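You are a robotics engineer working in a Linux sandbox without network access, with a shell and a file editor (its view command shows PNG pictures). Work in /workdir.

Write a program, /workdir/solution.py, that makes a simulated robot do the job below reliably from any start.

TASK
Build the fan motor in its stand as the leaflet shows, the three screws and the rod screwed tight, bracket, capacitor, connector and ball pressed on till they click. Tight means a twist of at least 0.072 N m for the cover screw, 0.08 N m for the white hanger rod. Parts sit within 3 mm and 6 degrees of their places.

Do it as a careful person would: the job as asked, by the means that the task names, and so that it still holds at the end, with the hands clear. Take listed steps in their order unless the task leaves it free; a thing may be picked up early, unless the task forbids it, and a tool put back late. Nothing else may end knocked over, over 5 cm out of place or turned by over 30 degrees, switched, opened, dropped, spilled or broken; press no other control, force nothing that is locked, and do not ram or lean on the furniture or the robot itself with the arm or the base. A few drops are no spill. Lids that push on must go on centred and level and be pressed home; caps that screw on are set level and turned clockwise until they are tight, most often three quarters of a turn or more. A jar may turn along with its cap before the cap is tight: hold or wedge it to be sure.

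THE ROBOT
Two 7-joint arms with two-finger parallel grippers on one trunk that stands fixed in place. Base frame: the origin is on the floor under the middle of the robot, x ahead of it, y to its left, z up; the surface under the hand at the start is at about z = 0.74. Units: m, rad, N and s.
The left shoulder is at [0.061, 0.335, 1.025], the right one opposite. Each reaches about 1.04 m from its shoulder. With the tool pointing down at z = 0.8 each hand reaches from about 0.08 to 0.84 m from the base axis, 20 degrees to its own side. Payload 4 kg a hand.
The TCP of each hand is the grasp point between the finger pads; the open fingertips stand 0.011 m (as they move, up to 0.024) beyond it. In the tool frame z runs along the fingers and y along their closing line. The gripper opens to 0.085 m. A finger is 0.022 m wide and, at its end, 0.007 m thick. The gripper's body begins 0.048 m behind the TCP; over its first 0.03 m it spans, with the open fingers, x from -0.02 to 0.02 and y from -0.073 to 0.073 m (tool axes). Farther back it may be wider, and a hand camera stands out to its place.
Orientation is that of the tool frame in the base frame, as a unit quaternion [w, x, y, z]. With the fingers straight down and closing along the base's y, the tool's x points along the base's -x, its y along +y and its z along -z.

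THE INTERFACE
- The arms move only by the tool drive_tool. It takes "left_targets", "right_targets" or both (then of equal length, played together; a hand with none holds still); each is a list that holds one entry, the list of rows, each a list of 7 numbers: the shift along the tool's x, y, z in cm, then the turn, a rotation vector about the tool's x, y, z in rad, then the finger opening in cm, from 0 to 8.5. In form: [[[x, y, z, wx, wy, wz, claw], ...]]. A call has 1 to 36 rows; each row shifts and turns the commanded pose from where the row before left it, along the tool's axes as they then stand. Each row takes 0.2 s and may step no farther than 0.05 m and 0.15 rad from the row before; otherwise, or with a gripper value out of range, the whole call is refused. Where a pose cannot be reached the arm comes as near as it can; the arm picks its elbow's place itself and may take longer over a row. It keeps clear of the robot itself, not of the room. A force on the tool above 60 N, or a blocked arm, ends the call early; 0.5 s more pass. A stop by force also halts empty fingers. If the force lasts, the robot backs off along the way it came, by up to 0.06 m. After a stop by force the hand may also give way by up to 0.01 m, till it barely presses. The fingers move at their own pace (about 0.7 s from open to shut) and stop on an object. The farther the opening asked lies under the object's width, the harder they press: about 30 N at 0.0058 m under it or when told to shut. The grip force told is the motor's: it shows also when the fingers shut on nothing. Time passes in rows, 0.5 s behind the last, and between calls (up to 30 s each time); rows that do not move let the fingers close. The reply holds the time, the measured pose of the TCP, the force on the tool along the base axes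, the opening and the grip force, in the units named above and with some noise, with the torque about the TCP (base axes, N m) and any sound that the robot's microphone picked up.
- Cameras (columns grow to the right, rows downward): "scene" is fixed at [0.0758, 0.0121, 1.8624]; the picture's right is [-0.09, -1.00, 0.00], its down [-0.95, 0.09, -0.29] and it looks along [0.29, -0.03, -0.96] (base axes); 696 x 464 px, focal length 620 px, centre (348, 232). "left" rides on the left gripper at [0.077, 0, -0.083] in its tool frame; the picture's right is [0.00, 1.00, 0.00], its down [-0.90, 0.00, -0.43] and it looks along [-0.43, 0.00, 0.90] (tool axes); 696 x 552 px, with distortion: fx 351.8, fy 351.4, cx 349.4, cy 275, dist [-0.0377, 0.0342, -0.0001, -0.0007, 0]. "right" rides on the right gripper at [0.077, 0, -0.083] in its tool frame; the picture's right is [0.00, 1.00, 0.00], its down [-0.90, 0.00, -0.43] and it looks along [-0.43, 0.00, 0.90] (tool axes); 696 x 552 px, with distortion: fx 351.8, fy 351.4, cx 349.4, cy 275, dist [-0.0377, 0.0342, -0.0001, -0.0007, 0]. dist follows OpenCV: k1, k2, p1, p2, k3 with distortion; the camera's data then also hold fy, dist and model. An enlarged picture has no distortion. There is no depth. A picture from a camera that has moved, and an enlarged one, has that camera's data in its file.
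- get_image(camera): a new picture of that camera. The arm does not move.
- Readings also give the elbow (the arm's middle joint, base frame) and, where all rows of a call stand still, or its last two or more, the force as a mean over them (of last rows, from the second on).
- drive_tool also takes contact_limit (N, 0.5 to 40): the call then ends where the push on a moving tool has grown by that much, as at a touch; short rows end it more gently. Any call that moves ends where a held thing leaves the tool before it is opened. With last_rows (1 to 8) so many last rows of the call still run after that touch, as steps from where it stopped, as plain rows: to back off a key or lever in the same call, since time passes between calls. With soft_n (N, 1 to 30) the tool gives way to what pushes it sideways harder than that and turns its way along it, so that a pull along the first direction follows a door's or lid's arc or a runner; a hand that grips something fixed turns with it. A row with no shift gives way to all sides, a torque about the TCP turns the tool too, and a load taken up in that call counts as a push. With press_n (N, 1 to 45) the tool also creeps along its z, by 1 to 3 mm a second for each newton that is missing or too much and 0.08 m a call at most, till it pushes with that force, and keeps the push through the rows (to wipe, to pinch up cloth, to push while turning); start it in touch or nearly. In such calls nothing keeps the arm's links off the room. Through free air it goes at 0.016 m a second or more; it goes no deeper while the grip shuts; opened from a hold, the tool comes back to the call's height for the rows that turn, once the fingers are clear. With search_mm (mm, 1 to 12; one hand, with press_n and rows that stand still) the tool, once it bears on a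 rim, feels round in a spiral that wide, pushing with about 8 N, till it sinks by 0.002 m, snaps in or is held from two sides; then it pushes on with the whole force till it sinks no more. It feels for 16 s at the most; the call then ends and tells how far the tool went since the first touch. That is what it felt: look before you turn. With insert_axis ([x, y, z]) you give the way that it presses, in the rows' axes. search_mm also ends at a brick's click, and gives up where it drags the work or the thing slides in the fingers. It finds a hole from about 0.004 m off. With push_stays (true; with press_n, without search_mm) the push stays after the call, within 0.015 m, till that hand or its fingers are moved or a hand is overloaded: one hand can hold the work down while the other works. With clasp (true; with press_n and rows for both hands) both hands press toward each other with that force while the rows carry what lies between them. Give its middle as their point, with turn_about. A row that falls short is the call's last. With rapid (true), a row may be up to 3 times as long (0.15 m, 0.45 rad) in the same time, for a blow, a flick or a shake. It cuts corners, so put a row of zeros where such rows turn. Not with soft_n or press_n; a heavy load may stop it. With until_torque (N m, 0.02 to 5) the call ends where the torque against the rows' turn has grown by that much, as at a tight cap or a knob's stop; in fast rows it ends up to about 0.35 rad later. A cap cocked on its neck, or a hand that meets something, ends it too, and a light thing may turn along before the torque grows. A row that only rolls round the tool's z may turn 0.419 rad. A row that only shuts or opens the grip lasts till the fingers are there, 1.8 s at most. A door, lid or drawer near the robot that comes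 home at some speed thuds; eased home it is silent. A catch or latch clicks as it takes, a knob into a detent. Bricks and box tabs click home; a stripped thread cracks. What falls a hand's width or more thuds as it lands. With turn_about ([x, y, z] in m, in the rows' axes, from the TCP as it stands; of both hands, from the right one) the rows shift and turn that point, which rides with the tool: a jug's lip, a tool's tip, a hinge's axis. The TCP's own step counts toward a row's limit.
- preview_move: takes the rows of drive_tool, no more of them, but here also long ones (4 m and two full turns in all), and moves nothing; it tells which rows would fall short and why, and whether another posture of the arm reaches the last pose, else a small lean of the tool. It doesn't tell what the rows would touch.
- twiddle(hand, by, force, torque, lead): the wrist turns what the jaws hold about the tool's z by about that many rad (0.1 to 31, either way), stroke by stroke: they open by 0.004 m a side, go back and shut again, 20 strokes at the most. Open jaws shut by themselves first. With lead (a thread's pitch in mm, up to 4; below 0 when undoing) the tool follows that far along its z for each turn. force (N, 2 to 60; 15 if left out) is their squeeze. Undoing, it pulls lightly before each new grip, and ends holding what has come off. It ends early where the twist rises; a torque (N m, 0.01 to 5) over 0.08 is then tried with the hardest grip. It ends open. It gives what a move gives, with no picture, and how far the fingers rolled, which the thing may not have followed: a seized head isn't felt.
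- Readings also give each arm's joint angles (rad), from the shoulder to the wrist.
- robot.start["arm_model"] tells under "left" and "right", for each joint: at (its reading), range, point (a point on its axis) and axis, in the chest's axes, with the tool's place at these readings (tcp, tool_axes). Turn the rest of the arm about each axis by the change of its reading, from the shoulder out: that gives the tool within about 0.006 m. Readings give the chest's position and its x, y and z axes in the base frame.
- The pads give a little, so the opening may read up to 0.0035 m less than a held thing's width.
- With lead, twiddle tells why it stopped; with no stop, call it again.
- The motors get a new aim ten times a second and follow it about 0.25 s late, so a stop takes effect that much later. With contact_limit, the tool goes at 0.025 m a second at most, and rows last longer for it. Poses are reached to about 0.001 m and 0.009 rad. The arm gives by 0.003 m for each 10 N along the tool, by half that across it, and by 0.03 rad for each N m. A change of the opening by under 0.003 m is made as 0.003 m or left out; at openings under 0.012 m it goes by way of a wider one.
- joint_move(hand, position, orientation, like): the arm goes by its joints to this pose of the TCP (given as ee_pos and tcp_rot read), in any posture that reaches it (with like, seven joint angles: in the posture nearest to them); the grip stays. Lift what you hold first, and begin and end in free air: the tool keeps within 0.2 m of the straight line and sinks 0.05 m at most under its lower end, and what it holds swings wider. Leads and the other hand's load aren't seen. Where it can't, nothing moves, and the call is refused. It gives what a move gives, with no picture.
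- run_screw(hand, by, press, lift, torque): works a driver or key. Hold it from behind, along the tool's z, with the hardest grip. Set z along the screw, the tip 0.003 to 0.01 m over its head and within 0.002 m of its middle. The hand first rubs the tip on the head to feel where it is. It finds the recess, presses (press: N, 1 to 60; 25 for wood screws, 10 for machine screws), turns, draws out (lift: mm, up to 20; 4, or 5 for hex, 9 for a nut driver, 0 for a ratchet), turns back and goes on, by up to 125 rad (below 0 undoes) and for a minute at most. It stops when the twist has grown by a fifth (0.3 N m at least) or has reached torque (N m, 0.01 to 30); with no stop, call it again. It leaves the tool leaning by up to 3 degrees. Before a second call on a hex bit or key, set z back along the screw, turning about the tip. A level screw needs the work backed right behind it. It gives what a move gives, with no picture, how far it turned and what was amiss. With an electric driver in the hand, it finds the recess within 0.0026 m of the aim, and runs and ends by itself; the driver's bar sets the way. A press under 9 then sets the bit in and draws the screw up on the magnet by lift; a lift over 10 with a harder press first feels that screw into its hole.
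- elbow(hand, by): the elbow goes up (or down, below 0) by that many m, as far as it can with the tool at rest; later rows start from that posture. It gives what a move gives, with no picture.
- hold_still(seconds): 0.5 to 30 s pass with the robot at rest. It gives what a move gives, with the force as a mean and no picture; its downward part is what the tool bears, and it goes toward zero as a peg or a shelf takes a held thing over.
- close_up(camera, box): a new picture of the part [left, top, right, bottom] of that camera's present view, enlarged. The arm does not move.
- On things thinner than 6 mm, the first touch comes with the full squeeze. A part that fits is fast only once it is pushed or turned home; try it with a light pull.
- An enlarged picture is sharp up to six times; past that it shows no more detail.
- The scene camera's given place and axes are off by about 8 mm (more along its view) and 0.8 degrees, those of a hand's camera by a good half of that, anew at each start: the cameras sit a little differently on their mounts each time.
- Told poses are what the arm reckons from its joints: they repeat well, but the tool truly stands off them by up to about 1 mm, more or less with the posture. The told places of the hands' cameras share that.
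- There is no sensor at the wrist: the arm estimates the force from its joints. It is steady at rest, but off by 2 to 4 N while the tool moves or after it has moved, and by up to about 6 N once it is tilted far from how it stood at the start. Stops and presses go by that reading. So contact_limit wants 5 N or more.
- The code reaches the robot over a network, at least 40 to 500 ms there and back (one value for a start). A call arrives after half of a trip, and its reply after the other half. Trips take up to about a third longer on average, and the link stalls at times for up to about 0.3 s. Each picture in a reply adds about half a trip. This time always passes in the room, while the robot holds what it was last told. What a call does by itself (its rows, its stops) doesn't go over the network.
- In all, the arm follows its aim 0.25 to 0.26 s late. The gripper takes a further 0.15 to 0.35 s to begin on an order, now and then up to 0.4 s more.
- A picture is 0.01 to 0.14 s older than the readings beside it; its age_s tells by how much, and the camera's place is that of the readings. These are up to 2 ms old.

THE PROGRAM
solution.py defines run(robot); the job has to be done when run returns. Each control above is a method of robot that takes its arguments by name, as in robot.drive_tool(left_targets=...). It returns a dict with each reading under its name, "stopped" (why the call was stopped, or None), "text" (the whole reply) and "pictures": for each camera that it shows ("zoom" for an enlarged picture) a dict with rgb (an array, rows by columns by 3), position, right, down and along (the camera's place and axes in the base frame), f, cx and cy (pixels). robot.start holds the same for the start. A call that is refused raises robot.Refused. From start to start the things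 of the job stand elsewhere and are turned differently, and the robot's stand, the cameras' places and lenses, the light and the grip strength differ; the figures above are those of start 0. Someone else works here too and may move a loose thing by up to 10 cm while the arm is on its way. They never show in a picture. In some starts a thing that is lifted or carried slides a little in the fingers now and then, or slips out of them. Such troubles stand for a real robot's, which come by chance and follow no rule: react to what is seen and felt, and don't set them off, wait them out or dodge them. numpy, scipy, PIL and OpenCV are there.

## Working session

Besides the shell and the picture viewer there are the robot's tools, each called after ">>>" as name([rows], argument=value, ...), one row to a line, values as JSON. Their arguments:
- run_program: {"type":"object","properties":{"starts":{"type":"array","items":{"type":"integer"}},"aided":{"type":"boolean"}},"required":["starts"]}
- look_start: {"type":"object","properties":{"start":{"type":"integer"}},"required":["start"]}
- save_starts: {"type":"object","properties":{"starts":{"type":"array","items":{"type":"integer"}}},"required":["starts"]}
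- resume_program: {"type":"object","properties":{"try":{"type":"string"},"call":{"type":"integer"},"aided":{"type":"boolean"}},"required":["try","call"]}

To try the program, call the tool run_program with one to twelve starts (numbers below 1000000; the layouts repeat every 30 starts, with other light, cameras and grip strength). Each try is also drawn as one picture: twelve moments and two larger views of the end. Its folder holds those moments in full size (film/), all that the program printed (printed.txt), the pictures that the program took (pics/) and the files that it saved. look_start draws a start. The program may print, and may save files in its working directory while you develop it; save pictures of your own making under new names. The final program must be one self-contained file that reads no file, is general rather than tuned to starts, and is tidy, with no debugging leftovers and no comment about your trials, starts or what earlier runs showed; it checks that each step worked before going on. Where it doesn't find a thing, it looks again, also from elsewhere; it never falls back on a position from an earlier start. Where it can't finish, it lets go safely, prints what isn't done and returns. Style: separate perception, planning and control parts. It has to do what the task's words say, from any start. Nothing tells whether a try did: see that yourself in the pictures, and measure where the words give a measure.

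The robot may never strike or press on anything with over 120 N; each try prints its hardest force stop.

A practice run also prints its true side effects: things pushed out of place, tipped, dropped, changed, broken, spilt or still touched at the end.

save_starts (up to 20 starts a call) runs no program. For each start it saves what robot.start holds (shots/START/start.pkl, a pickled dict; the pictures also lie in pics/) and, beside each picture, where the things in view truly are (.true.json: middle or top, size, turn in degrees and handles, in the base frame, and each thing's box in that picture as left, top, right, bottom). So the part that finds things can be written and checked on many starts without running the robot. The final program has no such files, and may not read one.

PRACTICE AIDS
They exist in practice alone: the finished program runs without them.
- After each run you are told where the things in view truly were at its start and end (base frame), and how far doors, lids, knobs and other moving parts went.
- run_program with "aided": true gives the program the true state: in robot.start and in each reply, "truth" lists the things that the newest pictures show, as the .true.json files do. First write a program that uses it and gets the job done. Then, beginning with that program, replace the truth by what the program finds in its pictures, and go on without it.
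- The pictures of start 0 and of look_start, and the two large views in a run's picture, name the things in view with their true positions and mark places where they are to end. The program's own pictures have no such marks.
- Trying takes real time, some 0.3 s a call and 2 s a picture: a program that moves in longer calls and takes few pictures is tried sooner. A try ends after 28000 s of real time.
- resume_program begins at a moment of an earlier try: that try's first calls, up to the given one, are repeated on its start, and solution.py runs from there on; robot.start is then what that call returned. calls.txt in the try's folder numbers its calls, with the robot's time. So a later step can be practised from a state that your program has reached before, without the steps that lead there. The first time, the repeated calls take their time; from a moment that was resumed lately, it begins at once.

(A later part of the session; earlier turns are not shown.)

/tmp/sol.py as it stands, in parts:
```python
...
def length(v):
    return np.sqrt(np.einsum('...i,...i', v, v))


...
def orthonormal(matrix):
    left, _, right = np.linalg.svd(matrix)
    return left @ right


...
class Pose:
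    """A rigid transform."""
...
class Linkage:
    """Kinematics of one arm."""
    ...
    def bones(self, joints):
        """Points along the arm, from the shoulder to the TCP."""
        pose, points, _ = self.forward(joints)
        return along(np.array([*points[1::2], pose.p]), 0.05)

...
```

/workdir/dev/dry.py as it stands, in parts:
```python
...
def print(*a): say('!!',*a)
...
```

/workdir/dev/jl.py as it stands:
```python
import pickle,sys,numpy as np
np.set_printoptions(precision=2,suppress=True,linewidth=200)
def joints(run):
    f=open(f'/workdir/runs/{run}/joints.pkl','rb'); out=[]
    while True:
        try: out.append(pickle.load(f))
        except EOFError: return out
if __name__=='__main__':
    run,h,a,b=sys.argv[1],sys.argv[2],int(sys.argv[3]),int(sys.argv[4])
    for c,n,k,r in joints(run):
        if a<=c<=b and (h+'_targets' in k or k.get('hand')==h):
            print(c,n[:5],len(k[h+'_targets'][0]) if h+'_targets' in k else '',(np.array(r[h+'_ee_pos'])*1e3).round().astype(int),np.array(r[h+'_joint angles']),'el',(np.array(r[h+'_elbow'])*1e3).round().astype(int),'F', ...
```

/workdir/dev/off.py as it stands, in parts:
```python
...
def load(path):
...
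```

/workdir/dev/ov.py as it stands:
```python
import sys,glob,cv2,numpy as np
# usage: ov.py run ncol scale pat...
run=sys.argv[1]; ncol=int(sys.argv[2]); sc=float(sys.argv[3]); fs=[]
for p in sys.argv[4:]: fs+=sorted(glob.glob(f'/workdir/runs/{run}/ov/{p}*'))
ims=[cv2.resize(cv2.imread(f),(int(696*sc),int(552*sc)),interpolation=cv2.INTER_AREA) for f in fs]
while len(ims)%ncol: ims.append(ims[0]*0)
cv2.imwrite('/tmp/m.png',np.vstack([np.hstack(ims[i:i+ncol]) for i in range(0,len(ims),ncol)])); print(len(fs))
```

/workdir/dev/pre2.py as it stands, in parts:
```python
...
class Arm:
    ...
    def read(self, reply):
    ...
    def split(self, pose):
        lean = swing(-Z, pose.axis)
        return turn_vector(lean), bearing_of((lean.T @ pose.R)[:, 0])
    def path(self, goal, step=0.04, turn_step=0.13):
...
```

```bash
cd /workdir; python3 dev/jl.py 032_start44 right 336 353 | cut -c1-170;  python3 dev/jl.py 032_start44 left 336 347 | cut -c1-170; grep -h MISSED runs/032_start{33,37,39,40,47,49,52}/log.txt | cut -c1-150
```

```text
338 drive 2 [ 488 -167  828] [-0.14  0.73 -0.07  1.92 -0.96  0.84 -0.7 ] el [ 337 -374 1339] F [ 2  1 -1] o12.7
339 drive 2 [ 489 -200  868] [-0.18  0.65 -0.02  1.89 -0.88  0.96 -0.76] el [ 309 -382 1360] F [ 3  0 -1] o12.7
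340 drive 7 [ 488 -198 1060] [-0.14  0.35  0.03  1.63 -0.72  1.37 -1.18] el [ 202 -356 1420] F [ 3  1 -1] o12.7
341 drive 16 [ 330 -453 1061] [-0.32 -0.02  0.1   1.84  0.01  1.33 -0.01] el [  50 -332 1445] F [3 2 0] o12.7
345 drive 24 [ 439 -101 1061] [ 0.27  0.13 -0.4   1.74  0.21  0.99  1.66] el [ 113 -321 1442] F [3 0 1] o60.3
346 drive 9 [ 476   14 1060] [ 0.43  0.34 -0.54  1.55  0.53  0.98  2.2 ] el [ 187 -279 1423] F [2 0 1] o60.3
347 drive 1 [ 476   14 1060] [ 0.42  0.34 -0.55  1.55  0.52  0.98  2.21] el [ 187 -280 1423] F [2 0 1] o60.3
348 drive 8 [478  24 918] [ 0.55  0.51 -0.41  1.8   0.81  0.64  1.93] el [ 236 -228 1393] F [3 0 2] o60.3
350 drive 6 [ 478   24 1033] [ 0.45  0.38 -0.55  1.59  0.6   0.93  2.19] el [ 201 -270 1417] F [0 1 0] o60.3
351 drive 1 [ 478   24 1033] [ 0.45  0.38 -0.55  1.59  0.6   0.93  2.19] el [ 201 -270 1417] F [1 1 0] o60.3
352 drive 2 [ 478   24 1033] [ 0.45  0.38 -0.55  1.59  0.6   0.93  2.19] el [ 201 -270 1417] F [1 1 0] o60.3
353 drive 2 [ 478   24 1033] [ 0.45  0.38 -0.55  1.59  0.6   0.93  2.19] el [ 201 -270 1417] F [1 1 0] o60.3
336 drive 6 [ 489 -127  842] [ 0.45  0.81 -0.13  1.65 -1.07  0.59  0.37] el [ 335  203 1317] F [ 2 -1  0] o17.7
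337 drive 2 [ 489 -127  842] [ 0.45  0.81 -0.13  1.65 -1.07  0.59  0.37] el [ 335  203 1317] F [2 0 0] o8.8
342 drive 1 [ 489 -127  862] [ 0.46  0.77 -0.11  1.64 -1.03  0.63  0.31] el [ 323  205 1328] F [ 3  0 -2] o8.8
343 drive 9 [596  56 863] [ 0.69  0.88  0.47  1.16 -0.38  1.19 -0.4 ] el [ 314  128 1292] F [-1  0  0] o8.8
344 drive 3 [597  56 841] [ 0.69  0.9   0.46  1.19 -0.39  1.14 -0.39] el [ 320  125 1284] F [-1  2 -1] o8.8
 662  1616   MISSED aim right (570.4 7.9 889.4) (-0.8 -0.2 -6.6) [ 0.8  0.9  0.5  1.1 -0.4  1.3 -1.9]
 776  1859   MISSED aim right (571.0 -18.3 898.0) (-0.8 0.0 -3.3) [ 0.7  0.8  0.3  1.1 -0.3  1.2 -2. ]
 917  2243   MISSED aim right (571.3 9.1 1005.7) (-1.1 -0.3 -5.3) [ 0.7  0.8  0.2  0.8 -0.1  1.5 -1.6]
 752  1628   MISSED aim right (470.4 176.2 898.4) (-0.8 -0.5 -5.2) [ 0.9  0.8  0.1  1.1 -0.2  1.1  0.8]
 944  2081   MISSED aim right (471.4 154.1 1005.7) (0.0 0.0 -4.7) [ 0.9  0.8  0.2  0.8 -0.3  1.5 -1.8]
 491   977   MISSED aim left (338.2 -36.9 1059.8) (-3.0 -1.2 1.5) [ 0.4  0.1 -0.2  2.  -0.8  0.8 -0.1]
 786  1659   MISSED aim right (419.4 107.8 889.7) (-0.1 -1.6 -3.8) [ 1.   0.7  0.1  1.3 -0.1  1.1 -2.4]
 871  1814   MISSED aim right (419.0 134.3 902.1) (0.5 -0.9 -4.3) [ 1.1  0.8  0.3  1.2 -0.2  1.2 -2.3]
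1067  2249   MISSED aim right (419.4 109.7 1006.2) (-0.5 -1.2 -4.9) [ 0.8  0.7 -0.1  1.1  0.1  1.4 -1.7]
 859  1880   MISSED aim right (569.1 107.2 889.9) (0.0 -1.4 -6.4) [ 0.8  1.   0.3  0.7 -0.3  1.4 -2.2]
 920  2007   MISSED aim right (569.1 119.1 896.8) (-0.6 0.6 -4.8) [ 0.4  0.8 -0.2  1.2 -0.4  0.8 -1.9]
 958  2076   MISSED aim right (569.8 81.1 898.8) (-0.9 -0.1 -4.5) [ 0.7  1.   0.1  0.8 -0.1  1.4 -2.2]
 314   626   MISSED aim right (330.0 -402.7 1060.0) (78.0 139.8 -2.8) [-0.1 -0.  -0.2  1.9 -0.1  1.1  0.7]
 696  1545   MISSED aim right (620.0 104.6 890.1) (-1.2 -1.4 -10.9) [ 0.6  1.   0.1  0.7 -0.3  1.3 -2.1]
 733  1620   MISSED aim right (620.1 127.3 896.8) (-0.8 -0.9 -8.6) [ 0.6  1.   0.2  0.8 -0.5  1.2 -2. ]
 770  1686   MISSED aim right (619.9 79.3 896.1) (-0.5 0.9 -5.9) [ 0.5  1.  -0.3  0.7  0.2  1.3  0.9]
 917  2081   MISSED aim right (615.7 107.8 1003.5) (-1.2 -1.4 -9.3) [ 0.8  0.8  0.1  0.9  0.1  1.1 -0.5]
 776  1624   MISSED aim right (569.8 131.1 897.6) (-0.1 -0.6 -6.0) [ 0.8  1.   0.3  0.8 -0.4  1.3 -2.1]
 814  1690   MISSED aim right (570.3 73.6 897.2) (0.4 0.6 -4.2) [ 0.7  0.9  0.3  1.  -0.4  1.2 -2. ]
 852  1759   MISSED aim left (569.9 107.8 1060.7) (0.4 -0.1 -3.1) [ 0.5  0.6  0.1  1.  -0.1  1.6 -1.2]
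 962  2068   MISSED aim right (569.0 106.9 1004.6) (-0.3 -0.4 -8.8) [ 0.7  0.8 -0.1  0.8  0.1  1.3 -0.1]
 475   998   MISSED aim left (534.6 77.3 831.1) (-3.0 0.4 -1.0) [0.5 0.8 0.  1.5 0.  0.9 2.1]
 540  1102   MISSED aim left (469.5 -161.6 1060.2) (-3.4 -1.2 -2.1) [ 0.8  0.4  0.   1.6 -0.5  0.6 -0.8]
 697  1443   MISSED aim right (568.1 6.9 889.4) (0.2 -1.3 -4.1) [ 0.7  0.9  0.3  1.1 -0.3  1.2 -2. ]
 849  1700   MISSED aim right (567.8 34.2 898.6) (-0.5 -0.2 -4.5) [ 0.8  0.9  0.4  1.  -0.4  1.3 -2. ]
1024  2080   MISSED aim right (569.0 7.8 1005.6) (-1.1 -1.0 -3.8) [ 0.7  0.8  0.2  0.8 -0.2  1.5 -1.5]
```

```bash
cd /workdir; W=200 dev/lg 032_start40 1075 1125 "zzz" | tail -32; python3 dev/ov.py 032_start40 3 0.7 $(ls runs/032_start40/ov | tail -6 | cut -c1-8)
```

```text
1075 2425 inspect bell miss (0.5 0.4 0) [0.48, 0.68] free (-0.5 0.2 -1.9) tilt 0.3 [0.58, 0.72] yaw 0.2 truth d(0.2 -2.7 0.7) t0 y-70.0
1075 2425 ===== ball cpu 149 00:05
1081 2434 examined right ball q 0.80 (648.9 -280.0 759.7) yaw 0.0 moved (0.8 0.5 0) truth d(-0.1 -2.0 0.7) t0 y-72.0
1081 2434 grasp work right in footing (-3.0 0.0 29.0) lean 10 tilt 10 roll -5 open 60.80
1085 2441 hover (0 0.0 0.0) edge 0.79
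1086 2444 sank right left -0.70 at (645.7 -280.5 777.0)
1088 2448 picked opening 45.60 in hand (-2.1 0.0 29.1) grip 32.20
1090 2452 !! drive_tool ['heard: thud', 'stopped in row 7 (right hand): the held thing left the tool; the commanded pose is now the measured one']
1090 2452 PRINT ball: the right hand was stopped: stopped in row 7 (right hand): the held thing left the tool; the commanded pose is now the measured one 
1098 2463 recognised 1 of 1 ball 0.71 523,-113;
1104 2470 examined right ball q 0.71 (523.2 -112.9 759.7) tilt 180.0 yaw -119.6 moved (0.1 0.4 0) truth d(0.2 -1.9 0.7) t180 y-115.0
1104 2470 PRINT ball: there is no room for the fingers at the ball 
1110 2478 examined right ball q 0.71 (523.1 -113.0 759.7) tilt 180.0 yaw -104.0 moved (-0.1 -0.1 0) truth d(0.1 -2.0 0.7) t180 y-115.0
1110 2478 PRINT ball: there is no room for the fingers at the ball 
1116 2486 examined right ball q 0.73 (523.3 -113.2 759.7) tilt 180.0 yaw -109.8 moved (0.2 -0.2 0.0) truth d(0.3 -2.2 0.7) t180 y-115.0
1116 2486 PRINT ball: there is no room for the fingers at the ball 
1122 2494 examined right ball q 0.72 (523.4 -113.2 759.7) tilt 180.0 yaw -119.5 moved (0.1 0.0 0) truth d(0.4 -2.2 0.7) t180 y-115.0
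1122 2494 PRINT ball: there is no room for the fingers at the ball 
6
```

```bash
cd /workdir; cat dev/off.py; cat > /tmp/apart.py <<'P'
exec(open('/workdir/dev/off.py').read())
sys.path.insert(0,'/workdir/dev'); from jl import joints
START=pickle.load(open('/workdir/runs/029_start5/state_0588.pkl','rb'))['start']
chest=Pose(START['chest position'],orthonormal(np.array(START['chest axes']).T))
A={n:Linkage(START['arm_model'][n],chest,s) for n,s in(('left',1),('right',-1))}
for run in sorted(glob.glob('/workdir/runs/032_*')):
    run=run.split('/')[-1]; out=[]; flips=[]
    for c,n,k,r in joints(run):
        if 'left_joint angles' not in r: continue
        L,R=(A[h].bones(np.array(r[h+'_joint angles'])) for h in('left','right'))
        D=length(L[:-4,None]-R[:-4]); out.append((D.min(),c,np.unravel_index(D.argmin(),D.shape),len(L)))
        for h in('left','right'):
            q=r[h+'_joint angles']
            if q[5]<0.1 or abs(q[4])>1.6 or abs(q[2])>1.0: flips.append((c,h[0]))
    print(run,[(round(d,3),c,(int(i),int(j))) for d,c,(i,j),n in sorted(out)[:60:12]],'flips',len(flips),flips[:40:5])
P
python3 /tmp/apart.py
```

```text
# offline job from a saved state
exec(open('/workdir/dev/lib.py').read())
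for f in sorted(glob.glob('/workdir/src/[f-z]_*.py')): exec(compile(open(f).read(),f,'exec'))
def load(path):
    d=pickle.load(open(path,'rb'))
    class R: start=d['start']; Refused=Exception
    job=Job(R()); th=lambda x: Thing(SHAPES[x[0]],Pose(x[1],x[2]),x[3]); sc=job.scene
    job.note_motor(Pose(*d['motor'])); sc.loose=[th(x) for x in d['loose']]; sc.fixtures=[th(x) for x in d['fixtures']]; sc.built={k:th(x) for k,x in d['built'].items()}
    job.link.readings=d['readings']
    for h,x in zip(job.hands,d['hands']): h.bias=x[0]; h.camera_error=Pose(x[1],x[2]); h.white=x[3]; h.aim=Pose(x[4],x[5]); h.claw=x[6]
    return job
032_start33 [(np.float64(0.131), 308, (21, 14)), (np.float64(0.182), 239, (17, 21)), (np.float64(0.187), 727, (20, 21)), (np.float64(0.217), 703, (0, 17)), (np.float64(0.227), 116, (15, 21))] flips 21 [(462, 'r'), (712, 'r'), (719, 'r'), (724, 'r'), (831, 'l')]
032_start34 [(np.float64(0.153), 331, (21, 14)), (np.float64(0.185), 819, (21, 17)), (np.float64(0.205), 674, (21, 20)), (np.float64(0.227), 152, (17, 21)), (np.float64(0.249), 512, (15, 3))] flips 43 [(223, 'l'), (364, 'r'), (376, 'r'), (457, 'l'), (467, 'l'), (497, 'l'), (504, 'l'), (590, 'r')]
032_start36 [(np.float64(0.114), 516, (14, 9)), (np.float64(0.166), 922, (15, 9)), (np.float64(0.182), 216, (17, 21)), (np.float64(0.209), 889, (21, 17)), (np.float64(0.22), 924, (14, 9))] flips 914 [(313, 'r'), (329, 'r'), (373, 'r'), (380, 'r'), (385, 'r'), (390, 'r'), (395, 'r'), (401, 'r')]
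032_start37 [(np.float64(0.123), 405, (14, 21)), (np.float64(0.178), 602, (21, 17)), (np.float64(0.185), 682, (17, 21)), (np.float64(0.213), 683, (19, 0)), (np.float64(0.237), 219, (16, 21))] flips 47 [(1, 'l'), (442, 'l'), (590, 'l'), (597, 'l'), (835, 'r'), (840, 'r'), (843, 'r'), (846, 'l')]
032_start39 [(np.float64(0.142), 319, (21, 14)), (np.float64(0.18), 648, (16, 21)), (np.float64(0.203), 595, (17, 21)), (np.float64(0.221), 952, (21, 20)), (np.float64(0.229), 610, (17, 17))] flips 225 [(1, 'l'), (721, 'l'), (728, 'l'), (734, 'l'), (744, 'l'), (749, 'l'), (756, 'l'), (763, 'l')]
032_start40 [(np.float64(0.117), 323, (13, 21)), (np.float64(0.178), 766, (20, 21)), (np.float64(0.187), 541, (17, 21)), (np.float64(0.241), 279, (17, 21)), (np.float64(0.271), 633, (21, 21))] flips 23 [(1, 'l'), (563, 'l'), (577, 'l'), (665, 'l'), (1014, 'l')]
032_start44 [(np.float64(0.104), 351, (13, 21)), (np.float64(0.105), 363, (13, 21)), (np.float64(0.105), 375, (13, 21)), (np.float64(0.105), 387, (13, 21)), (np.float64(0.105), 350, (13, 21))] flips 0 []
032_start47 [(np.float64(0.11), 310, (13, 21)), (np.float64(0.181), 542, (16, 21)), (np.float64(0.201), 906, (21, 20)), (np.float64(0.257), 685, (21, 19)), (np.float64(0.27), 530, (21, 21))] flips 11 [(439, 'l'), (461, 'l'), (828, 'l')]
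032_start49 [(np.float64(0.131), 336, (13, 21)), (np.float64(0.18), 683, (21, 20)), (np.float64(0.189), 466, (17, 21)), (np.float64(0.243), 272, (17, 21)), (np.float64(0.27), 583, (21, 21))] flips 15 [(363, 'l'), (485, 'l'), (869, 'l')]
032_start52 [(np.float64(0.111), 322, (13, 21)), (np.float64(0.178), 560, (15, 21)), (np.float64(0.187), 430, (17, 21)), (np.float64(0.223), 978, (21, 20)), (np.float64(0.268), 311, (21, 21))] flips 28 [(451, 'l'), (549, 'l'), (581, 'l'), (738, 'r'), (763, 'r'), (937, 'l')]
```

View /tmp/m.png

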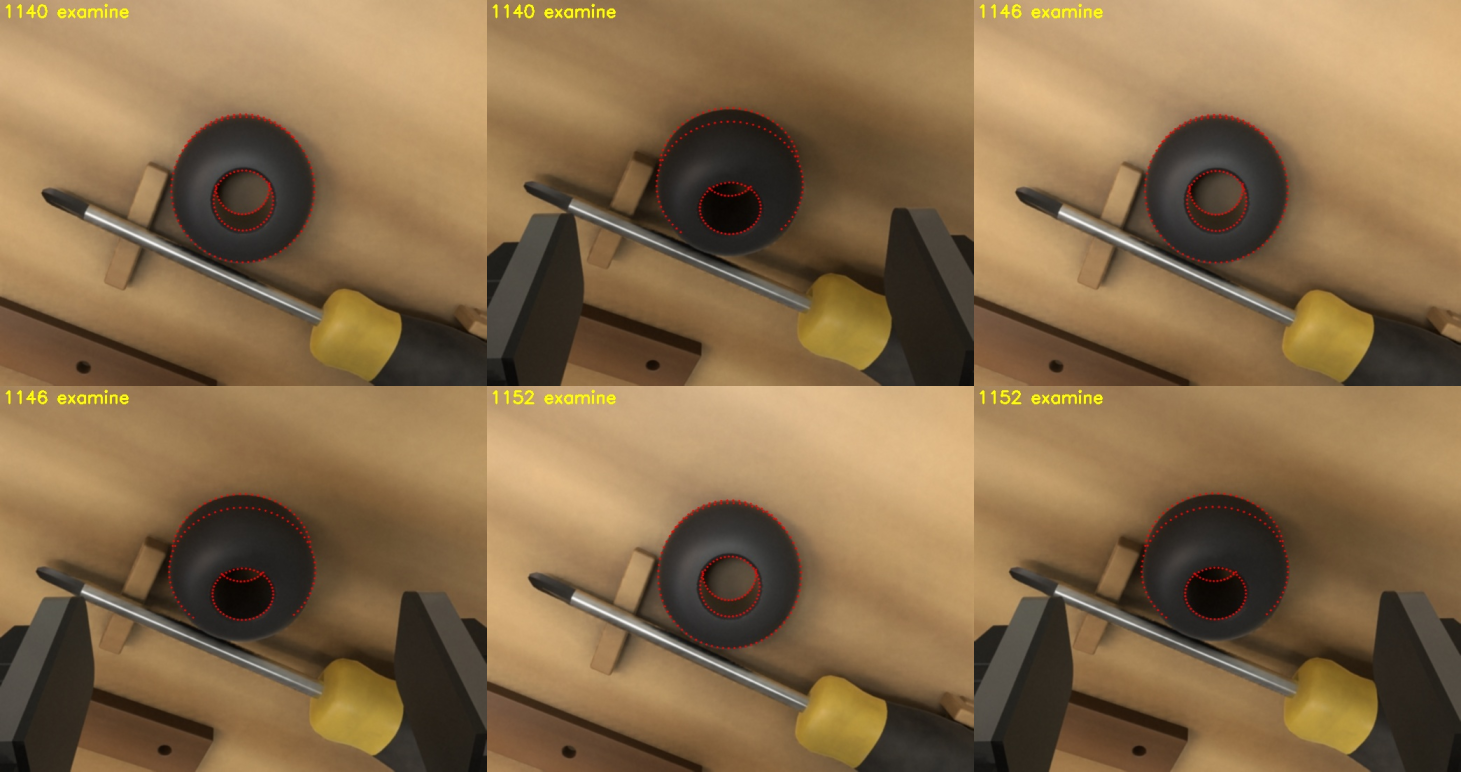

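```bash
cd /workdir; sed -n 300,322p src/e_planning.py; cat src/c_parts.py | sed -n 1,171p
```

```text
    (CAPACITOR, FALLEN): [Hold(34, (3, 8, 11), bearings=ACROSS_X, shifts=(0, -10, 10, -16, 16)),
                          Hold(26, (3, 8, 11), bearings=ACROSS_Y, shifts=(0, -10, 10, -18, 18))],
    (CONNECTOR, UPRIGHT): [Hold(16, (8, 12), bearings=ACROSS_Y, shifts=(0, -10, 10))],
    (CONNECTOR, FALLEN): [Hold(18, (3, 8, 11), bearings=ACROSS_Y, shifts=(0, -10, 10))],
    (CONNECTOR, OVERTURNED): [Hold(28, (8, 12), bearings=ACROSS_X, shifts=(0, -6, 6))],
}


def tool_poses(holds, footing):
    """All tool poses that the holds allow, with their costs and widths."""
    for hold in holds:
        width, leans = hold.width * MM, range(-hold.leans, hold.leans + 1, 10)
        for (rank, tips), shift, bearing, lean in itertools.product(enumerate(hold.tips), hold.shifts, hold.bearings, leans):
            contact = np.r_[hold.centre, tips + 4] * MM + heading(bearing * DEG) * shift * MM
            tool = pointing_down(contact + Z * (finger_length(width) - 4 * MM), bearing * DEG)
            tool = footing @ leaning(tool, bearing * DEG, lean * DEG, contact)
            cost = hold.cost + 0.3 * rank + 0.08 * abs(shift) + 0.05 * abs(lean)
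            yield cost + 1.2 * angle_between(tool.axis, -Z), tool, width


def plan_grasp(hands, thing, holds, scene, ground, sequel, whim):
    """The best grasp of a thing. The sequel gives the cost of going on from a grasp, or None; the whim
    gives a cost by chance, so that a grasp that has failed is not tried over and over."""


EAR_ANGLES = np.array([0, 120, 240]) * DEG
EAR_RADIUS, EAR_WIDTH = 78 * MM, 16 * MM
BENCH_TOP = 0.74            # roughly; the stand is felt for the true heights
PLATE_HEIGHT, BOARD_HEIGHT, RIM_HEIGHT = 12 * MM, 8 * MM, 41 * MM


def ears(bottom, top):
    return [Block((66, 86.4), (-8, 8), (bottom, top), at=upright((0, 0, 0), angle)) for angle in EAR_ANGLES]


def ear_edges(hole, height):
    sides = [segment((68, y, height), (82, y, height)) for y in (-8, 8)]
    return thrice(np.vstack([circle(hole, height, x=78)] + sides))


def lying(axis, angle, height, middle):
    """A way to rest: turned over about an axis, with its middle (mm up its own z) at that height."""
    R = turn(axis * angle * DEG)
    return Pose((height * Z - R @ Z * middle) * MM, R)


def pocket(near, far, half):
    walls = [((-half - 2, half + 2), (y, y + 2 * np.sign(y - other))) for y, other in ((near, far), (far, near))]
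    walls += [((x, x + 2 * np.sign(x)), (near, far)) for x in (-half, half)]
    return [Block(xs, ys, (0, 9)) for xs, ys in walls]


LOWER_COVER = Shape(
    'lower cover',
    [Turned((0, -29), (68, -29), (68, 0), (63.1, 0), (63.1, -7), (55, -7), (44, -24), (22, -24), (22, -16),
            (18.7, -16), (18.7, -24), (0, -24)), Block((-95, 95), (-95, 95), (-41, -29))] + ears(-29, 0),
    edges=[circle(68, 0), circle(63.1, 0), ear_edges(2.06, 0)],
    paints=[('light', True, band(0, 65.5)), ('light', True, band(-24, 10, 33)), ('light', False, band(-29, 92))],
    turns=3, lies=[Pose(Z * RIM_HEIGHT)])

BEARING = Shape(
    'bearing', [tube(7.5, 17.5, 0, 11)],
    edges=[circle(14.85, 11), circle(10.3, 11)],
    paints=[('blue', True, band(11, 12.7)), ('blue', False, band(11, 5, 20))], leans=20)

RING = Shape(
    'rotor ring', [tube(51, 62, 0, 14)],
    edges=[circle(61.5, 13.8), circle(51.1, 13.8)],
    paints=[('pale', True, band(14, 56.5)), ('pale', False, band(14, 25, 42))])

STATOR = Shape(
    'stator', [Turned((0, 0), (7.4, 0), (7.4, 8), (50, 8), (50, 26.4), (45, 30), (10, 30), (10, 33), (7.4, 33),
                      (7.4, 101), (6, 104), (0, 104))],
    edges=[circle(49.7, 26.4), circle(18, 30.4), circle(6, 104)], limbs=[(7.4, 36, 7.4, 100)],
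    paints=[('copper', True, band(29, 24, 39)), ('copper', False, band(29, 14, 58)), ('pale', True, band(30, 14))],
    leans=29)

SPACER = Shape(
    'spacer', [tube(7.5, 10.8, 0, 10)],
    edges=[circle(10.55, 9.8), circle(7.75, 9.8), circle(10.7, 0.4)], limbs=[(10.75, 0.5, 10.75, 9.5)],
    paints=[('brass', True, band(10, 9.2)), ('brass', False, band(5, 17))],
    lies=[Pose(), lying(Y, 90, 10.8, 5)], leans=30)

UPPER_COVER = Shape(
    'upper cover', [Turned((11.3, 0), (67.7, 0), (67.7, 10.2), (62, 13.5), (46, 19.6), (22.5, 24), (22.5, 36.6),
                           (11.3, 36.6))] + ears(0, 10.3),
    edges=[circle(67.45, 10.2), circle(45.8, 19.6), circle(39.8, 20.6), circle(11.3, 36.6), ear_edges(2.7, 10.3)],
    paints=[('pale', True, band(16, 55, 32)), ('brass', True, band(20, 43)), ('pale', False, band(10, 80))],
    turns=3)

SCREW = Shape(
    'screw', [Turned((0, 0), (1.9, 0), (2.3, 0.6), (2.3, 15), (4.4, 15), (4.4, 18.2), (3.6, 20), (0, 20))],
    edges=[circle(4.35, 15), circle(3.6, 20), circle(1.9, 0)], limbs=[(2.3, 1, 2.3, 15), (4.35, 15, 4.35, 18.4)],
    paints=[('steel', True, spots([0], [0], [2, 5, 8, 11, 14])), ('steel', True, band(17.5, 1.5)),
            ('steel', False, band(8, 8))],
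    lies=[lying(Y, 81, 3.3, 10), Pose()], cues=(0.35, 2.5))

COLLAR = Shape(
    'collar', [tube(7.8, 10.8, 0, 18)],
    edges=[circle(10.65, 17.8), circle(8.1, 17.8), circle(10.7, 0.4)], limbs=[(10.75, 0.5, 10.75, 17.5)],
    paints=[('black', True, band(18, 9.2)), ('black', False, band(9, 19))],
    lies=[Pose(), lying(Y, 90, 10.8, 9)])

BRACKET = Shape(
    'bracket', [Block((-20, 20), (-38, 38), (0, 3)), tube(7.5, 11, 0, 14)] + pocket(17, 35, 17.6)
    + pocket(-17.5, -35, 14.6),
    edges=[circle(10.8, 14), circle(8.05, 14), frame((-19.7, 19.7), (-38, 38), 3.4), frame((-17.6, 17.6), (17, 35), 9),
           frame((-14.6, 14.6), (-35, -17.5), 9), frame((-19.7, 19.7), (-38, 38), 0), circle(7.8, 0)],
    paints=[('lime', True, spots([-15, 15], [-10, 0, 10], [3])), ('lime', True, spots([-8, 8], [-26, 26], [3])),
            ('lime', False, band(3, 48))],
    underside=[('lime', True, spots([-15, 15], [-32, -16, 0, 16, 32], [0])), ('lime', False, band(0, 48))],
    turns=1, lies=[Pose(), lying(X, 180, 7, 7)], leans=12)

CAPACITOR = Shape(
    'capacitor', [Block((-17, 17), (-8, 8), (0, 26))],
    edges=[box_edges(16.8, 7.8, 0.3, 25.6)],
    paints=[('black', True, spots([-14, -7, 0, 7, 14], [-5, 5], [26])), ('black', False, spots([-25], [0], [8, 13, 18])),
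            ('black', False, spots([25], [0], [8, 13, 18]))],
    turns=2, lies=[Pose(), lying(X, 90, 8, 13)], leans=20)

CONNECTOR = Shape(
    'connector', [Block((-14, 14), (-8, 8), (0, 18))],
    edges=[box_edges(13.8, 7.8, 0.3, 17.6)] + [circle(2.2, 18, x, y) for x in (-9, 0, 9) for y in (-4, 4)],
    paints=[('blue', True, spots([-12.5, -4.5, 4.5, 12.5], [-5, 0, 5], [18])), ('blue', False, band(9, 24))],
    underside=[('blue', True, spots([x], [-4, 4], [0])) for x in (-9, 9)] + [('blue', False, band(9, 24))],
    turns=2, lies=[Pose(), lying(X, 90, 8, 9), lying(X, 180, 9, 9)])

ROD = Shape(
    'rod', [Turned((7.5, 0), (14, 0), (14, 30), (10.9, 30), (10.9, 100), (9, 100), (9, 117), (7.9, 118), (0, 118),
                   (0, 25), (7.5, 25))],
    edges=[circle(7.9, 118), circle(10.9, 100), circle(14, 30), circle(14, 0)],
    limbs=[(10.9, 30, 10.9, 100), (14, 0, 14, 30)],
    paints=[('grey', True, band(height, radius)) for height, radius in ((118, 5), (60, 8), (10, 11))]
    + [('grey', False, np.vstack([band(118, 22), band(0, 28)]))],
    lies=[Pose(), lying(Y, 92.5, 12.7, 59)])

BELL = Shape(
    'bell', [Turned((53, 0), (55, 0), (55, 8), (48.9, 43.6), (40, 52), (16, 56), (16, 70), (11.1, 70), (11.1, 52),
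                    (46, 43))],
    edges=[circle(15.9, 70), circle(11.25, 70), circle(55, 0.5)], limbs=[(55, 8, 48.9, 43.6)],
    paints=[('pale', True, band(52, 25, 40)), ('pale', False, band(0, 75)), ('pale', False, band(70, 6))])

BALL = Shape(
    'ball', [Turned((9.2, 0), (17, 0), (23.4, 12), (23.4, 22), (9.2, 22))],
    edges=[circle(23.4, 22), circle(23.4, 12), circle(9.2, 22), circle(9.2, 0)],
    paints=[('black', True, band(22, 13, 20)), ('black', False, band(15, 32))],
    underside=[('black', True, np.vstack([band(0, 13), band(6, 20)])), ('black', False, band(15, 32))],
    lies=[Pose(), lying(X, 180, 11, 11)])

STRIP = Shape(
    'screw strip', [Block((-12, 12), (-50, 50), (0, 7))],
    edges=[frame((-12, 12), (-50, 50), 7)] + [circle(2.8, 7, y=y) for y in (-35, 0, 35)],
    paints=[('brown', True, spots([-7, 7], ys, [7])) for ys in ([-47, -42], [42, 47])]
    + [('brown', False, spots([-20, 20], [-30, 0, 30], [0]))],
    turns=2)

DRIVER = Shape(
    'screwdriver', [Turned((0, -108), (3.5, -106), (3.5, 0), (12.5, 3), (12, 24), (16.3, 55), (17, 92), (10, 102), (0, 103)),
                    Block((2, 21), (-21, 21), (-76, -67)), Block((2, 21), (-21, 21), (50, 75))],
    edges=[circle(12, 24), circle(17, 80)], limbs=[(2.7, -90, 2.7, 0), (12.5, 4, 12, 24), (12, 24, 16.3, 55), (16.3, 55, 17, 90)],
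    paints=[('brass', True, spots([0], [-5, 5], [8, 16, 96])), ('black', True, spots([0], [-7, 7], [40, 55, 70]))],
    lies=[lying(Y, 88, 20, 0)])

# Where the bench's top lies from the motor. The leaflet stands at its back, and a wall runs along its right end.
BENCH_MIDDLE, BENCH_HALF = np.array([0.04, 0, 0]), np.array([0.255, 0.63, 0])
LEAFLET_PLACE, WALL_DISTANCE = Pose([0.195, 0.078, -RIM_HEIGHT]), 0.637
LEAFLET = Shape('leaflet', [Block((0, 60), (-215, 215), (0, 300), at=Pose(R=turn(Y * 25 * DEG)), spacing=20)])

FULL_OPENING = 85 * MM
CAMERA_ON_TOOL = Pose([0.077, 0, -0.083], np.array([[0, 1, 0], [-0.9028, 0, -0.43], [-0.43, 0, 0.9028]]).T)
WRIST = Turned((0, -360), (48, -360), (48, -76), (0, -76), spacing=25)
HAND_CAMERA = Block((30, 105), (-25, 25), (-125, -68), spacing=14)


def finger_length(opening):
    """How far the fingertips stand beyond the TCP."""
    return np.interp(opening / MM, [0, 14, 20, 30, 40, 55, 70, 85], [23.8, 24.1, 24, 23.4, 22.4, 19.9, 16.1, 11]) * MM


@functools.lru_cache(None)
def gripper_shape(opening_mm):
    half, tip = opening_mm / 2, finger_length(opening_mm * MM) / MM
    span = max(64, half + 31)
    solids = [WRIST, HAND_CAMERA, Block((-20, 20), (-span, span), (-76, -48), spacing=14)]
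    for side in (-1, 1):
        solids += [Block((-11, 11), (side * half, side * (half + 7.5)), (tip - 9, tip), spacing=3),
                   Block((-11, 11), (side * half, side * (half + 14.5)), (tip - 35, tip - 9), spacing=5.5),
                   Block((-20, 20), (side * (half + 6), side * (half + 31)), (tip - 58, tip - 35), spacing=10),
                   Block((-20, 20), (side * (half + 6), side * span), (-48, tip - 58), spacing=14)]
    return Shape('gripper', solids)


def gripper(tool, opening):
    return Thing(gripper_shape(round(opening / MM)), tool)
```

```bash
cd /workdir; cat > /tmp/odd.py <<'P'
import sys,glob,numpy as np
sys.path.insert(0,'/workdir/dev'); from jl import joints
np.set_printoptions(precision=2,suppress=True,linewidth=200)
for run in sorted(glob.glob('/workdir/runs/%s_*'%sys.argv[1])):
    run=run.split('/')[-1]; J=[(c,r) for c,n,k,r in joints(run) if 'left_joint angles' in r and c>3]
    for h in('left','right'):
        Q=np.array([r[h+'_joint angles'] for c,r in J]); C=np.array([c for c,r in J])
        neg=C[Q[:,5]<0]; 
        print(run[4:],h[0],'q3 %.1f q5 %.1f q6 %.2f q7 %.2f'%(np.abs(Q[:,2]).max(),np.abs(Q[:,4]).max(),Q[:,5].min(),np.abs(Q[:,6]).max()),'neg',len(neg),neg[:1],'n(q3>1)',(np.abs(Q[:,2])>1).sum(),'n(q5>1.6)',(np.abs(Q[:,4])>1.6).sum())
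P
python3 /tmp/odd.py 032; grep -B7 "met something" runs/032_start3[34]/log.txt | cut -c20-200; cat src/b_solids.py | sed -n 1,212p | grep -n "^class\|^def\|    def " | head -60
```

```text
start33 l q3 1.2 q5 1.0 q6 0.32 q7 2.73 neg 0 [] n(q3>1) 6 n(q5>1.6) 0
start33 r q3 1.0 q5 1.2 q6 0.28 q7 2.77 neg 0 [] n(q3>1) 15 n(q5>1.6) 0
start34 l q3 1.6 q5 1.0 q6 0.23 q7 2.60 neg 0 [] n(q3>1) 26 n(q5>1.6) 0
start34 r q3 1.3 q5 1.6 q6 0.26 q7 2.63 neg 0 [] n(q3>1) 17 n(q5>1.6) 0
start36 l q3 1.3 q5 1.2 q6 -0.28 q7 2.81 neg 5 [911] n(q3>1) 134 n(q5>1.6) 0
start36 r q3 2.6 q5 3.1 q6 -2.06 q7 3.07 neg 765 [371] n(q3>1) 496 n(q5>1.6) 743
start37 l q3 1.6 q5 1.5 q6 0.13 q7 2.74 neg 0 [] n(q3>1) 25 n(q5>1.6) 0
start37 r q3 0.9 q5 1.7 q6 0.33 q7 2.60 neg 0 [] n(q3>1) 0 n(q5>1.6) 21
start39 l q3 1.6 q5 1.5 q6 0.33 q7 2.78 neg 0 [] n(q3>1) 201 n(q5>1.6) 0
start39 r q3 1.2 q5 1.7 q6 0.24 q7 2.70 neg 0 [] n(q3>1) 4 n(q5>1.6) 19
start40 l q3 1.3 q5 1.2 q6 0.45 q7 2.75 neg 0 [] n(q3>1) 21 n(q5>1.6) 0
start40 r q3 1.0 q5 1.4 q6 0.39 q7 2.55 neg 0 [] n(q3>1) 1 n(q5>1.6) 0
start44 l q3 0.8 q5 1.1 q6 0.37 q7 1.38 neg 0 [] n(q3>1) 0 n(q5>1.6) 0
start44 r q3 0.7 q5 1.0 q6 0.36 q7 2.42 neg 0 [] n(q3>1) 0 n(q5>1.6) 0
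start47 l q3 1.2 q5 1.1 q6 0.55 q7 2.53 neg 0 [] n(q3>1) 11 n(q5>1.6) 0
start47 r q3 0.8 q5 1.4 q6 0.28 q7 2.54 neg 0 [] n(q3>1) 0 n(q5>1.6) 0
start49 l q3 1.3 q5 1.1 q6 0.16 q7 2.79 neg 0 [] n(q3>1) 15 n(q5>1.6) 0
start49 r q3 0.8 q5 1.5 q6 0.39 q7 2.47 neg 0 [] n(q3>1) 0 n(q5>1.6) 0
start52 l q3 1.2 q5 1.1 q6 0.06 q7 2.76 neg 0 [] n(q3>1) 10 n(q5>1.6) 0
start52 r q3 0.8 q5 2.2 q6 0.13 q7 2.96 neg 0 [] n(q3>1) 0 n(q5>1.6) 10
g.txt- 662  1616   MISSED aim right (570.4 7.9 889.4) (-0.8 -0.2 -6.6) [ 0.8  0.9  0.5  1.1 -0.4  1.3 -1.9]
g.txt- 669  1628 inspect bracket miss (0.3 0.3 0.0) [0.84, 0.75] free (-0.1 0.2 -0.6) tilt 1.1 [0.87, 0.75] yaw -0.2 truth d(1.0 -0.0 0.4) t0 y-90.0
g.txt- 669  1628 ===== capacitor cpu 91 23:54
g.txt- 675  1638 examined right capacitor q 0.47 (492.5 -116.6 757.9) tilt 28.5 yaw -1.0 moved (1.9 6.9 4.5) truth d(2.5 5.4 1.9) t90 y88.0
g.txt- 675  1638 grasp shift right in footing (-3.5 0.0 41.8) lean 10 tilt 19 roll -23 open 24.00
g.txt- 679  1648 hover (-1.6 -1.1 0.0) edge 0.35
g.txt- 681  1653   sank right left 4.90 at (504.2 -116.0 789.7) F [ 1.  -0.4 -0.3]
g.txt: 682  1654 PRINT capacitor: the fingers met something at the capacitor 

g.txt- 693  1564 inspect bracket miss (-0.1 -0.1 -0.0) [0.76, 0.65] free (-0.3 0.1 -0.9) tilt 0.4 [0.79, 0.67] yaw -0.2 truth d(-0.8 0.7 0.4) t0 y-90.0
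g.txt- 693  1564 ===== capacitor cpu 108 23:55
g.txt- 699  1574 examined right capacitor q 0.67 (402.2 -256.0 756.4) tilt 90.0 yaw 146.5 moved (-0.9 5.1 7.4) truth d(0.2 1.0 0.4) t90 y-107.0
g.txt- 699  1574 grasp right right in footing (0.0 -19.4 27.4) lean 45 tilt 45 roll -153 open 48.00
g.txt- 702  1587 !! elbow ['elbow']
g.txt- 705  1589 hover (-0.5 -0.8 0.0) edge 0.96
g.txt- 707  1594   sank right left 5.20 at (413.5 -239.6 781.0) F [ 0.7 -0.4  3.5]
g.txt: 708  1595 PRINT capacitor: the fingers met something at the capacitor 
g.txt- 715  1606 examined right capacitor q 0.70 (402.1 -255.9 756.4) tilt 90.0 yaw 146.4 moved (-0.1 0.0 0.0) truth d(0.1 1.1 0.4) t90 y-107.0
g.txt- 715  1606 grasp right right in footing (0.0 -19.4 27.4) lean 45 tilt 45 roll -154 open 48.00
g.txt- 720  1620 hover (-0.3 -0.8 -0.0) edge 0.96
g.txt- 722  1625   sank right left 4.90 at (413.3 -239.6 780.7) F [-0.1  1.   4.2]
g.txt: 723  1626 PRINT capacitor: the fingers met something at the capacitor 
7:class Turned:
13:    def __init__(self, *outline, spacing=5):
24:    def distance(self, points):
31:    def crossed(self, starts, directions, ends):
39:class Block:
42:    def __init__(self, *spans, at=Pose(), spacing=5):
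49:    def distance(self, points):
53:    def passage(self, starts, directions, inset=0.0):
59:    def crossed(self, starts, directions, ends):
64:def tube(bore, radius, bottom, top):
68:def along(corners, spacing):
74:def ring_points(radius, height, spacing):
80:def circle(radius, height, x=0, y=0):
86:def segment(start, end):
92:def frame(xs, ys, height):
97:def box_edges(half_x, half_y, bottom, top):
102:def thrice(edges):
107:def band(height, *radii):
111:def spots(xs, ys, zs):
115:class Shape:
119:    def __init__(self, name, solids, edges=(), limbs=(), paints=(), underside=(), turns=0, lies=(Pose(),), leans=0,
131:    def distance(self, points):
134:    def hides(self, points, eye):
141:    def coat(self, pose):
156:    def detail(self, point, radius):
162:    def outline(self, eye):
178:class Thing:
181:    def __init__(self, shape, pose, quality=1.0):
186:    def skin(self):
189:    def distance(self, points):
192:    def hides(self, points, eye):
197:    def lie(self):
204:    def stance(self):
208:    def footing(self):
```

```bash
cd /workdir; sed -n 1,123p src/a_math.py
```

```text
import contextlib
import copy
import functools
import itertools
from collections import namedtuple

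import cv2
import numpy as np
from scipy import ndimage
from scipy.optimize import least_squares
from scipy.spatial.transform import Rotation

MM = 0.001
DEG = np.pi / 180
X, Y, Z = np.eye(3)


# ======================================================================================
# Geometry
# ======================================================================================

def length(v):
    return np.sqrt(np.einsum('...i,...i', v, v))


def largest(v):
    return np.maximum(np.maximum(v[..., 0], v[..., 1]), v[..., 2])


def unit(v):
    return v / np.maximum(length(v), 1e-12)[..., None]


def turn(vector):
    """Rotation matrix of a rotation vector."""
    return cv2.Rodrigues(np.asarray(vector, float))[0]


def turn_vector(matrix):
    return Rotation.from_matrix(matrix).as_rotvec()


def orthonormal(matrix):
    left, _, right = np.linalg.svd(matrix)
    return left @ right


def wrap(angle, period=2 * np.pi):
    return (angle + period / 2) % period - period / 2


def heading(angle):
    return np.array([np.cos(angle), np.sin(angle), 0.0])


def bearing_of(v):
    return np.arctan2(v[1], v[0])


def angle_between(a, b):
    return np.arccos(np.clip(unit(a) @ unit(b), -1, 1))


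def swing(a, b):
    """The smallest rotation that takes direction a to direction b."""
    axis = np.cross(a, b)
    if length(axis) < 1e-9:
        axis = np.cross(a, X if abs(a[0]) < 0.9 else Y)
    return turn(unit(axis) * angle_between(a, b))


class Pose:
    """A rigid transform."""

    def __init__(self, p=(0, 0, 0), R=None):
        self.p = np.array(p, float)
        self.R = np.eye(3) if R is None else np.array(R, float)

    def __matmul__(self, other):
        if isinstance(other, Pose):
            return Pose(self.p + self.R @ other.p, self.R @ other.R)
        return np.asarray(other) @ self.R.T + self.p

    def inv(self):
        return Pose(-self.R.T @ self.p, self.R.T)

    def shifted(self, step):
        return Pose(self.p + step, self.R)

    def turned(self, R, about):
        return Pose(about + R @ (self.p - about), R @ self.R)

    @property
    def axis(self):
        return self.R[:, 2]

    @property
    def tilt(self):
        return angle_between(self.axis, Z)

    @property
    def yaw(self):
        return bearing_of((swing(self.axis, Z) @ self.R)[:, 0])


def upright(p, yaw=0.0):
    return Pose(p, turn(Z * yaw))


def pointing_down(p, bearing):
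    """Tool pose with the fingers straight down and the camera on the side of the bearing."""
    return Pose(p, turn(Z * bearing) @ np.diag([1.0, -1.0, -1.0]))


def leaning(tool, towards, angle, about):
    """The tool leant over about a point, so that its wrist comes towards a bearing."""
    return tool.turned(turn(heading(towards + np.pi / 2) * angle), about)


def lean_and_bearing(tool):
    """Splits a tool's orientation into its lean from straight down and its bearing."""
    lean = swing(-Z, tool.axis)
    return turn_vector(lean), bearing_of((lean.T @ tool.R)[:, 0])
```

```bash
cd /workdir; python3 dev/ov.py 032_start34 3 0.6 0699 0705 ; cp /tmp/m.png /tmp/m1.png; python3 dev/ov.py 032_start33 4 0.55 0675 0679 0688 0689;  W=200 dev/lg 032_start34 723 760 zzz | head; W=200 dev/lg 032_start33 682 700 zzz | head -5
```

```text
3
5
 723 1626 PRINT capacitor: the fingers met something at the capacitor 
 730 1637 examined right capacitor q 0.68 (402.1 -256.0 756.4) tilt 90.0 yaw 146.3 moved (0.0 -0.1 0) truth d(0.1 1.0 0.4) t90 y-107.0
 730 1637 grasp shift right in footing (0.0 0.0 26.6) lean 0 tilt 0 roll -46 open 40.00
 734 1645 hover (-0.2 -0.1 0.0) edge 0.82
 735 1649 sank right left -0.30 at (401.8 -256.3 774.7)
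 737 1652 picked opening 26.10 in hand (0.1 13.0 18.4) grip 36.00
 742 1662 sank right left 12.10 at (443.2 -281.6 774.9)
 744 1666 laid down (443.2 -281.6 756.5) tilt 89.9 yaw -134.9
 750 1673 examined right capacitor q 0.69 (443.6 -281.0 756.4) tilt 90.0 yaw -135.4 moved (0.4 0.5 -0.1) truth d(-0.4 1.0 0.4) t90 y-30.0
 750 1673 grasp right right in footing (0.0 -16.9 29.6) lean 35 tilt 35 roll 97 open 48.00
 682 1654 PRINT capacitor: the fingers met something at the capacitor 
 688 1662 examined right capacitor q 0.67 (491.3 -122.5 756.4) tilt 90.0 yaw -2.2 moved (-1.2 -5.9 -1.5) truth d(1.3 0.5 0.4) t90 y88.0
 688 1662 grasp right right in footing (0.0 -19.4 27.4) lean 45 tilt 45 roll 92 open 48.00
 691 1675 !! elbow ['elbow']
 694 1678 hover (-0.2 1.0 0.0) edge 0.96
```

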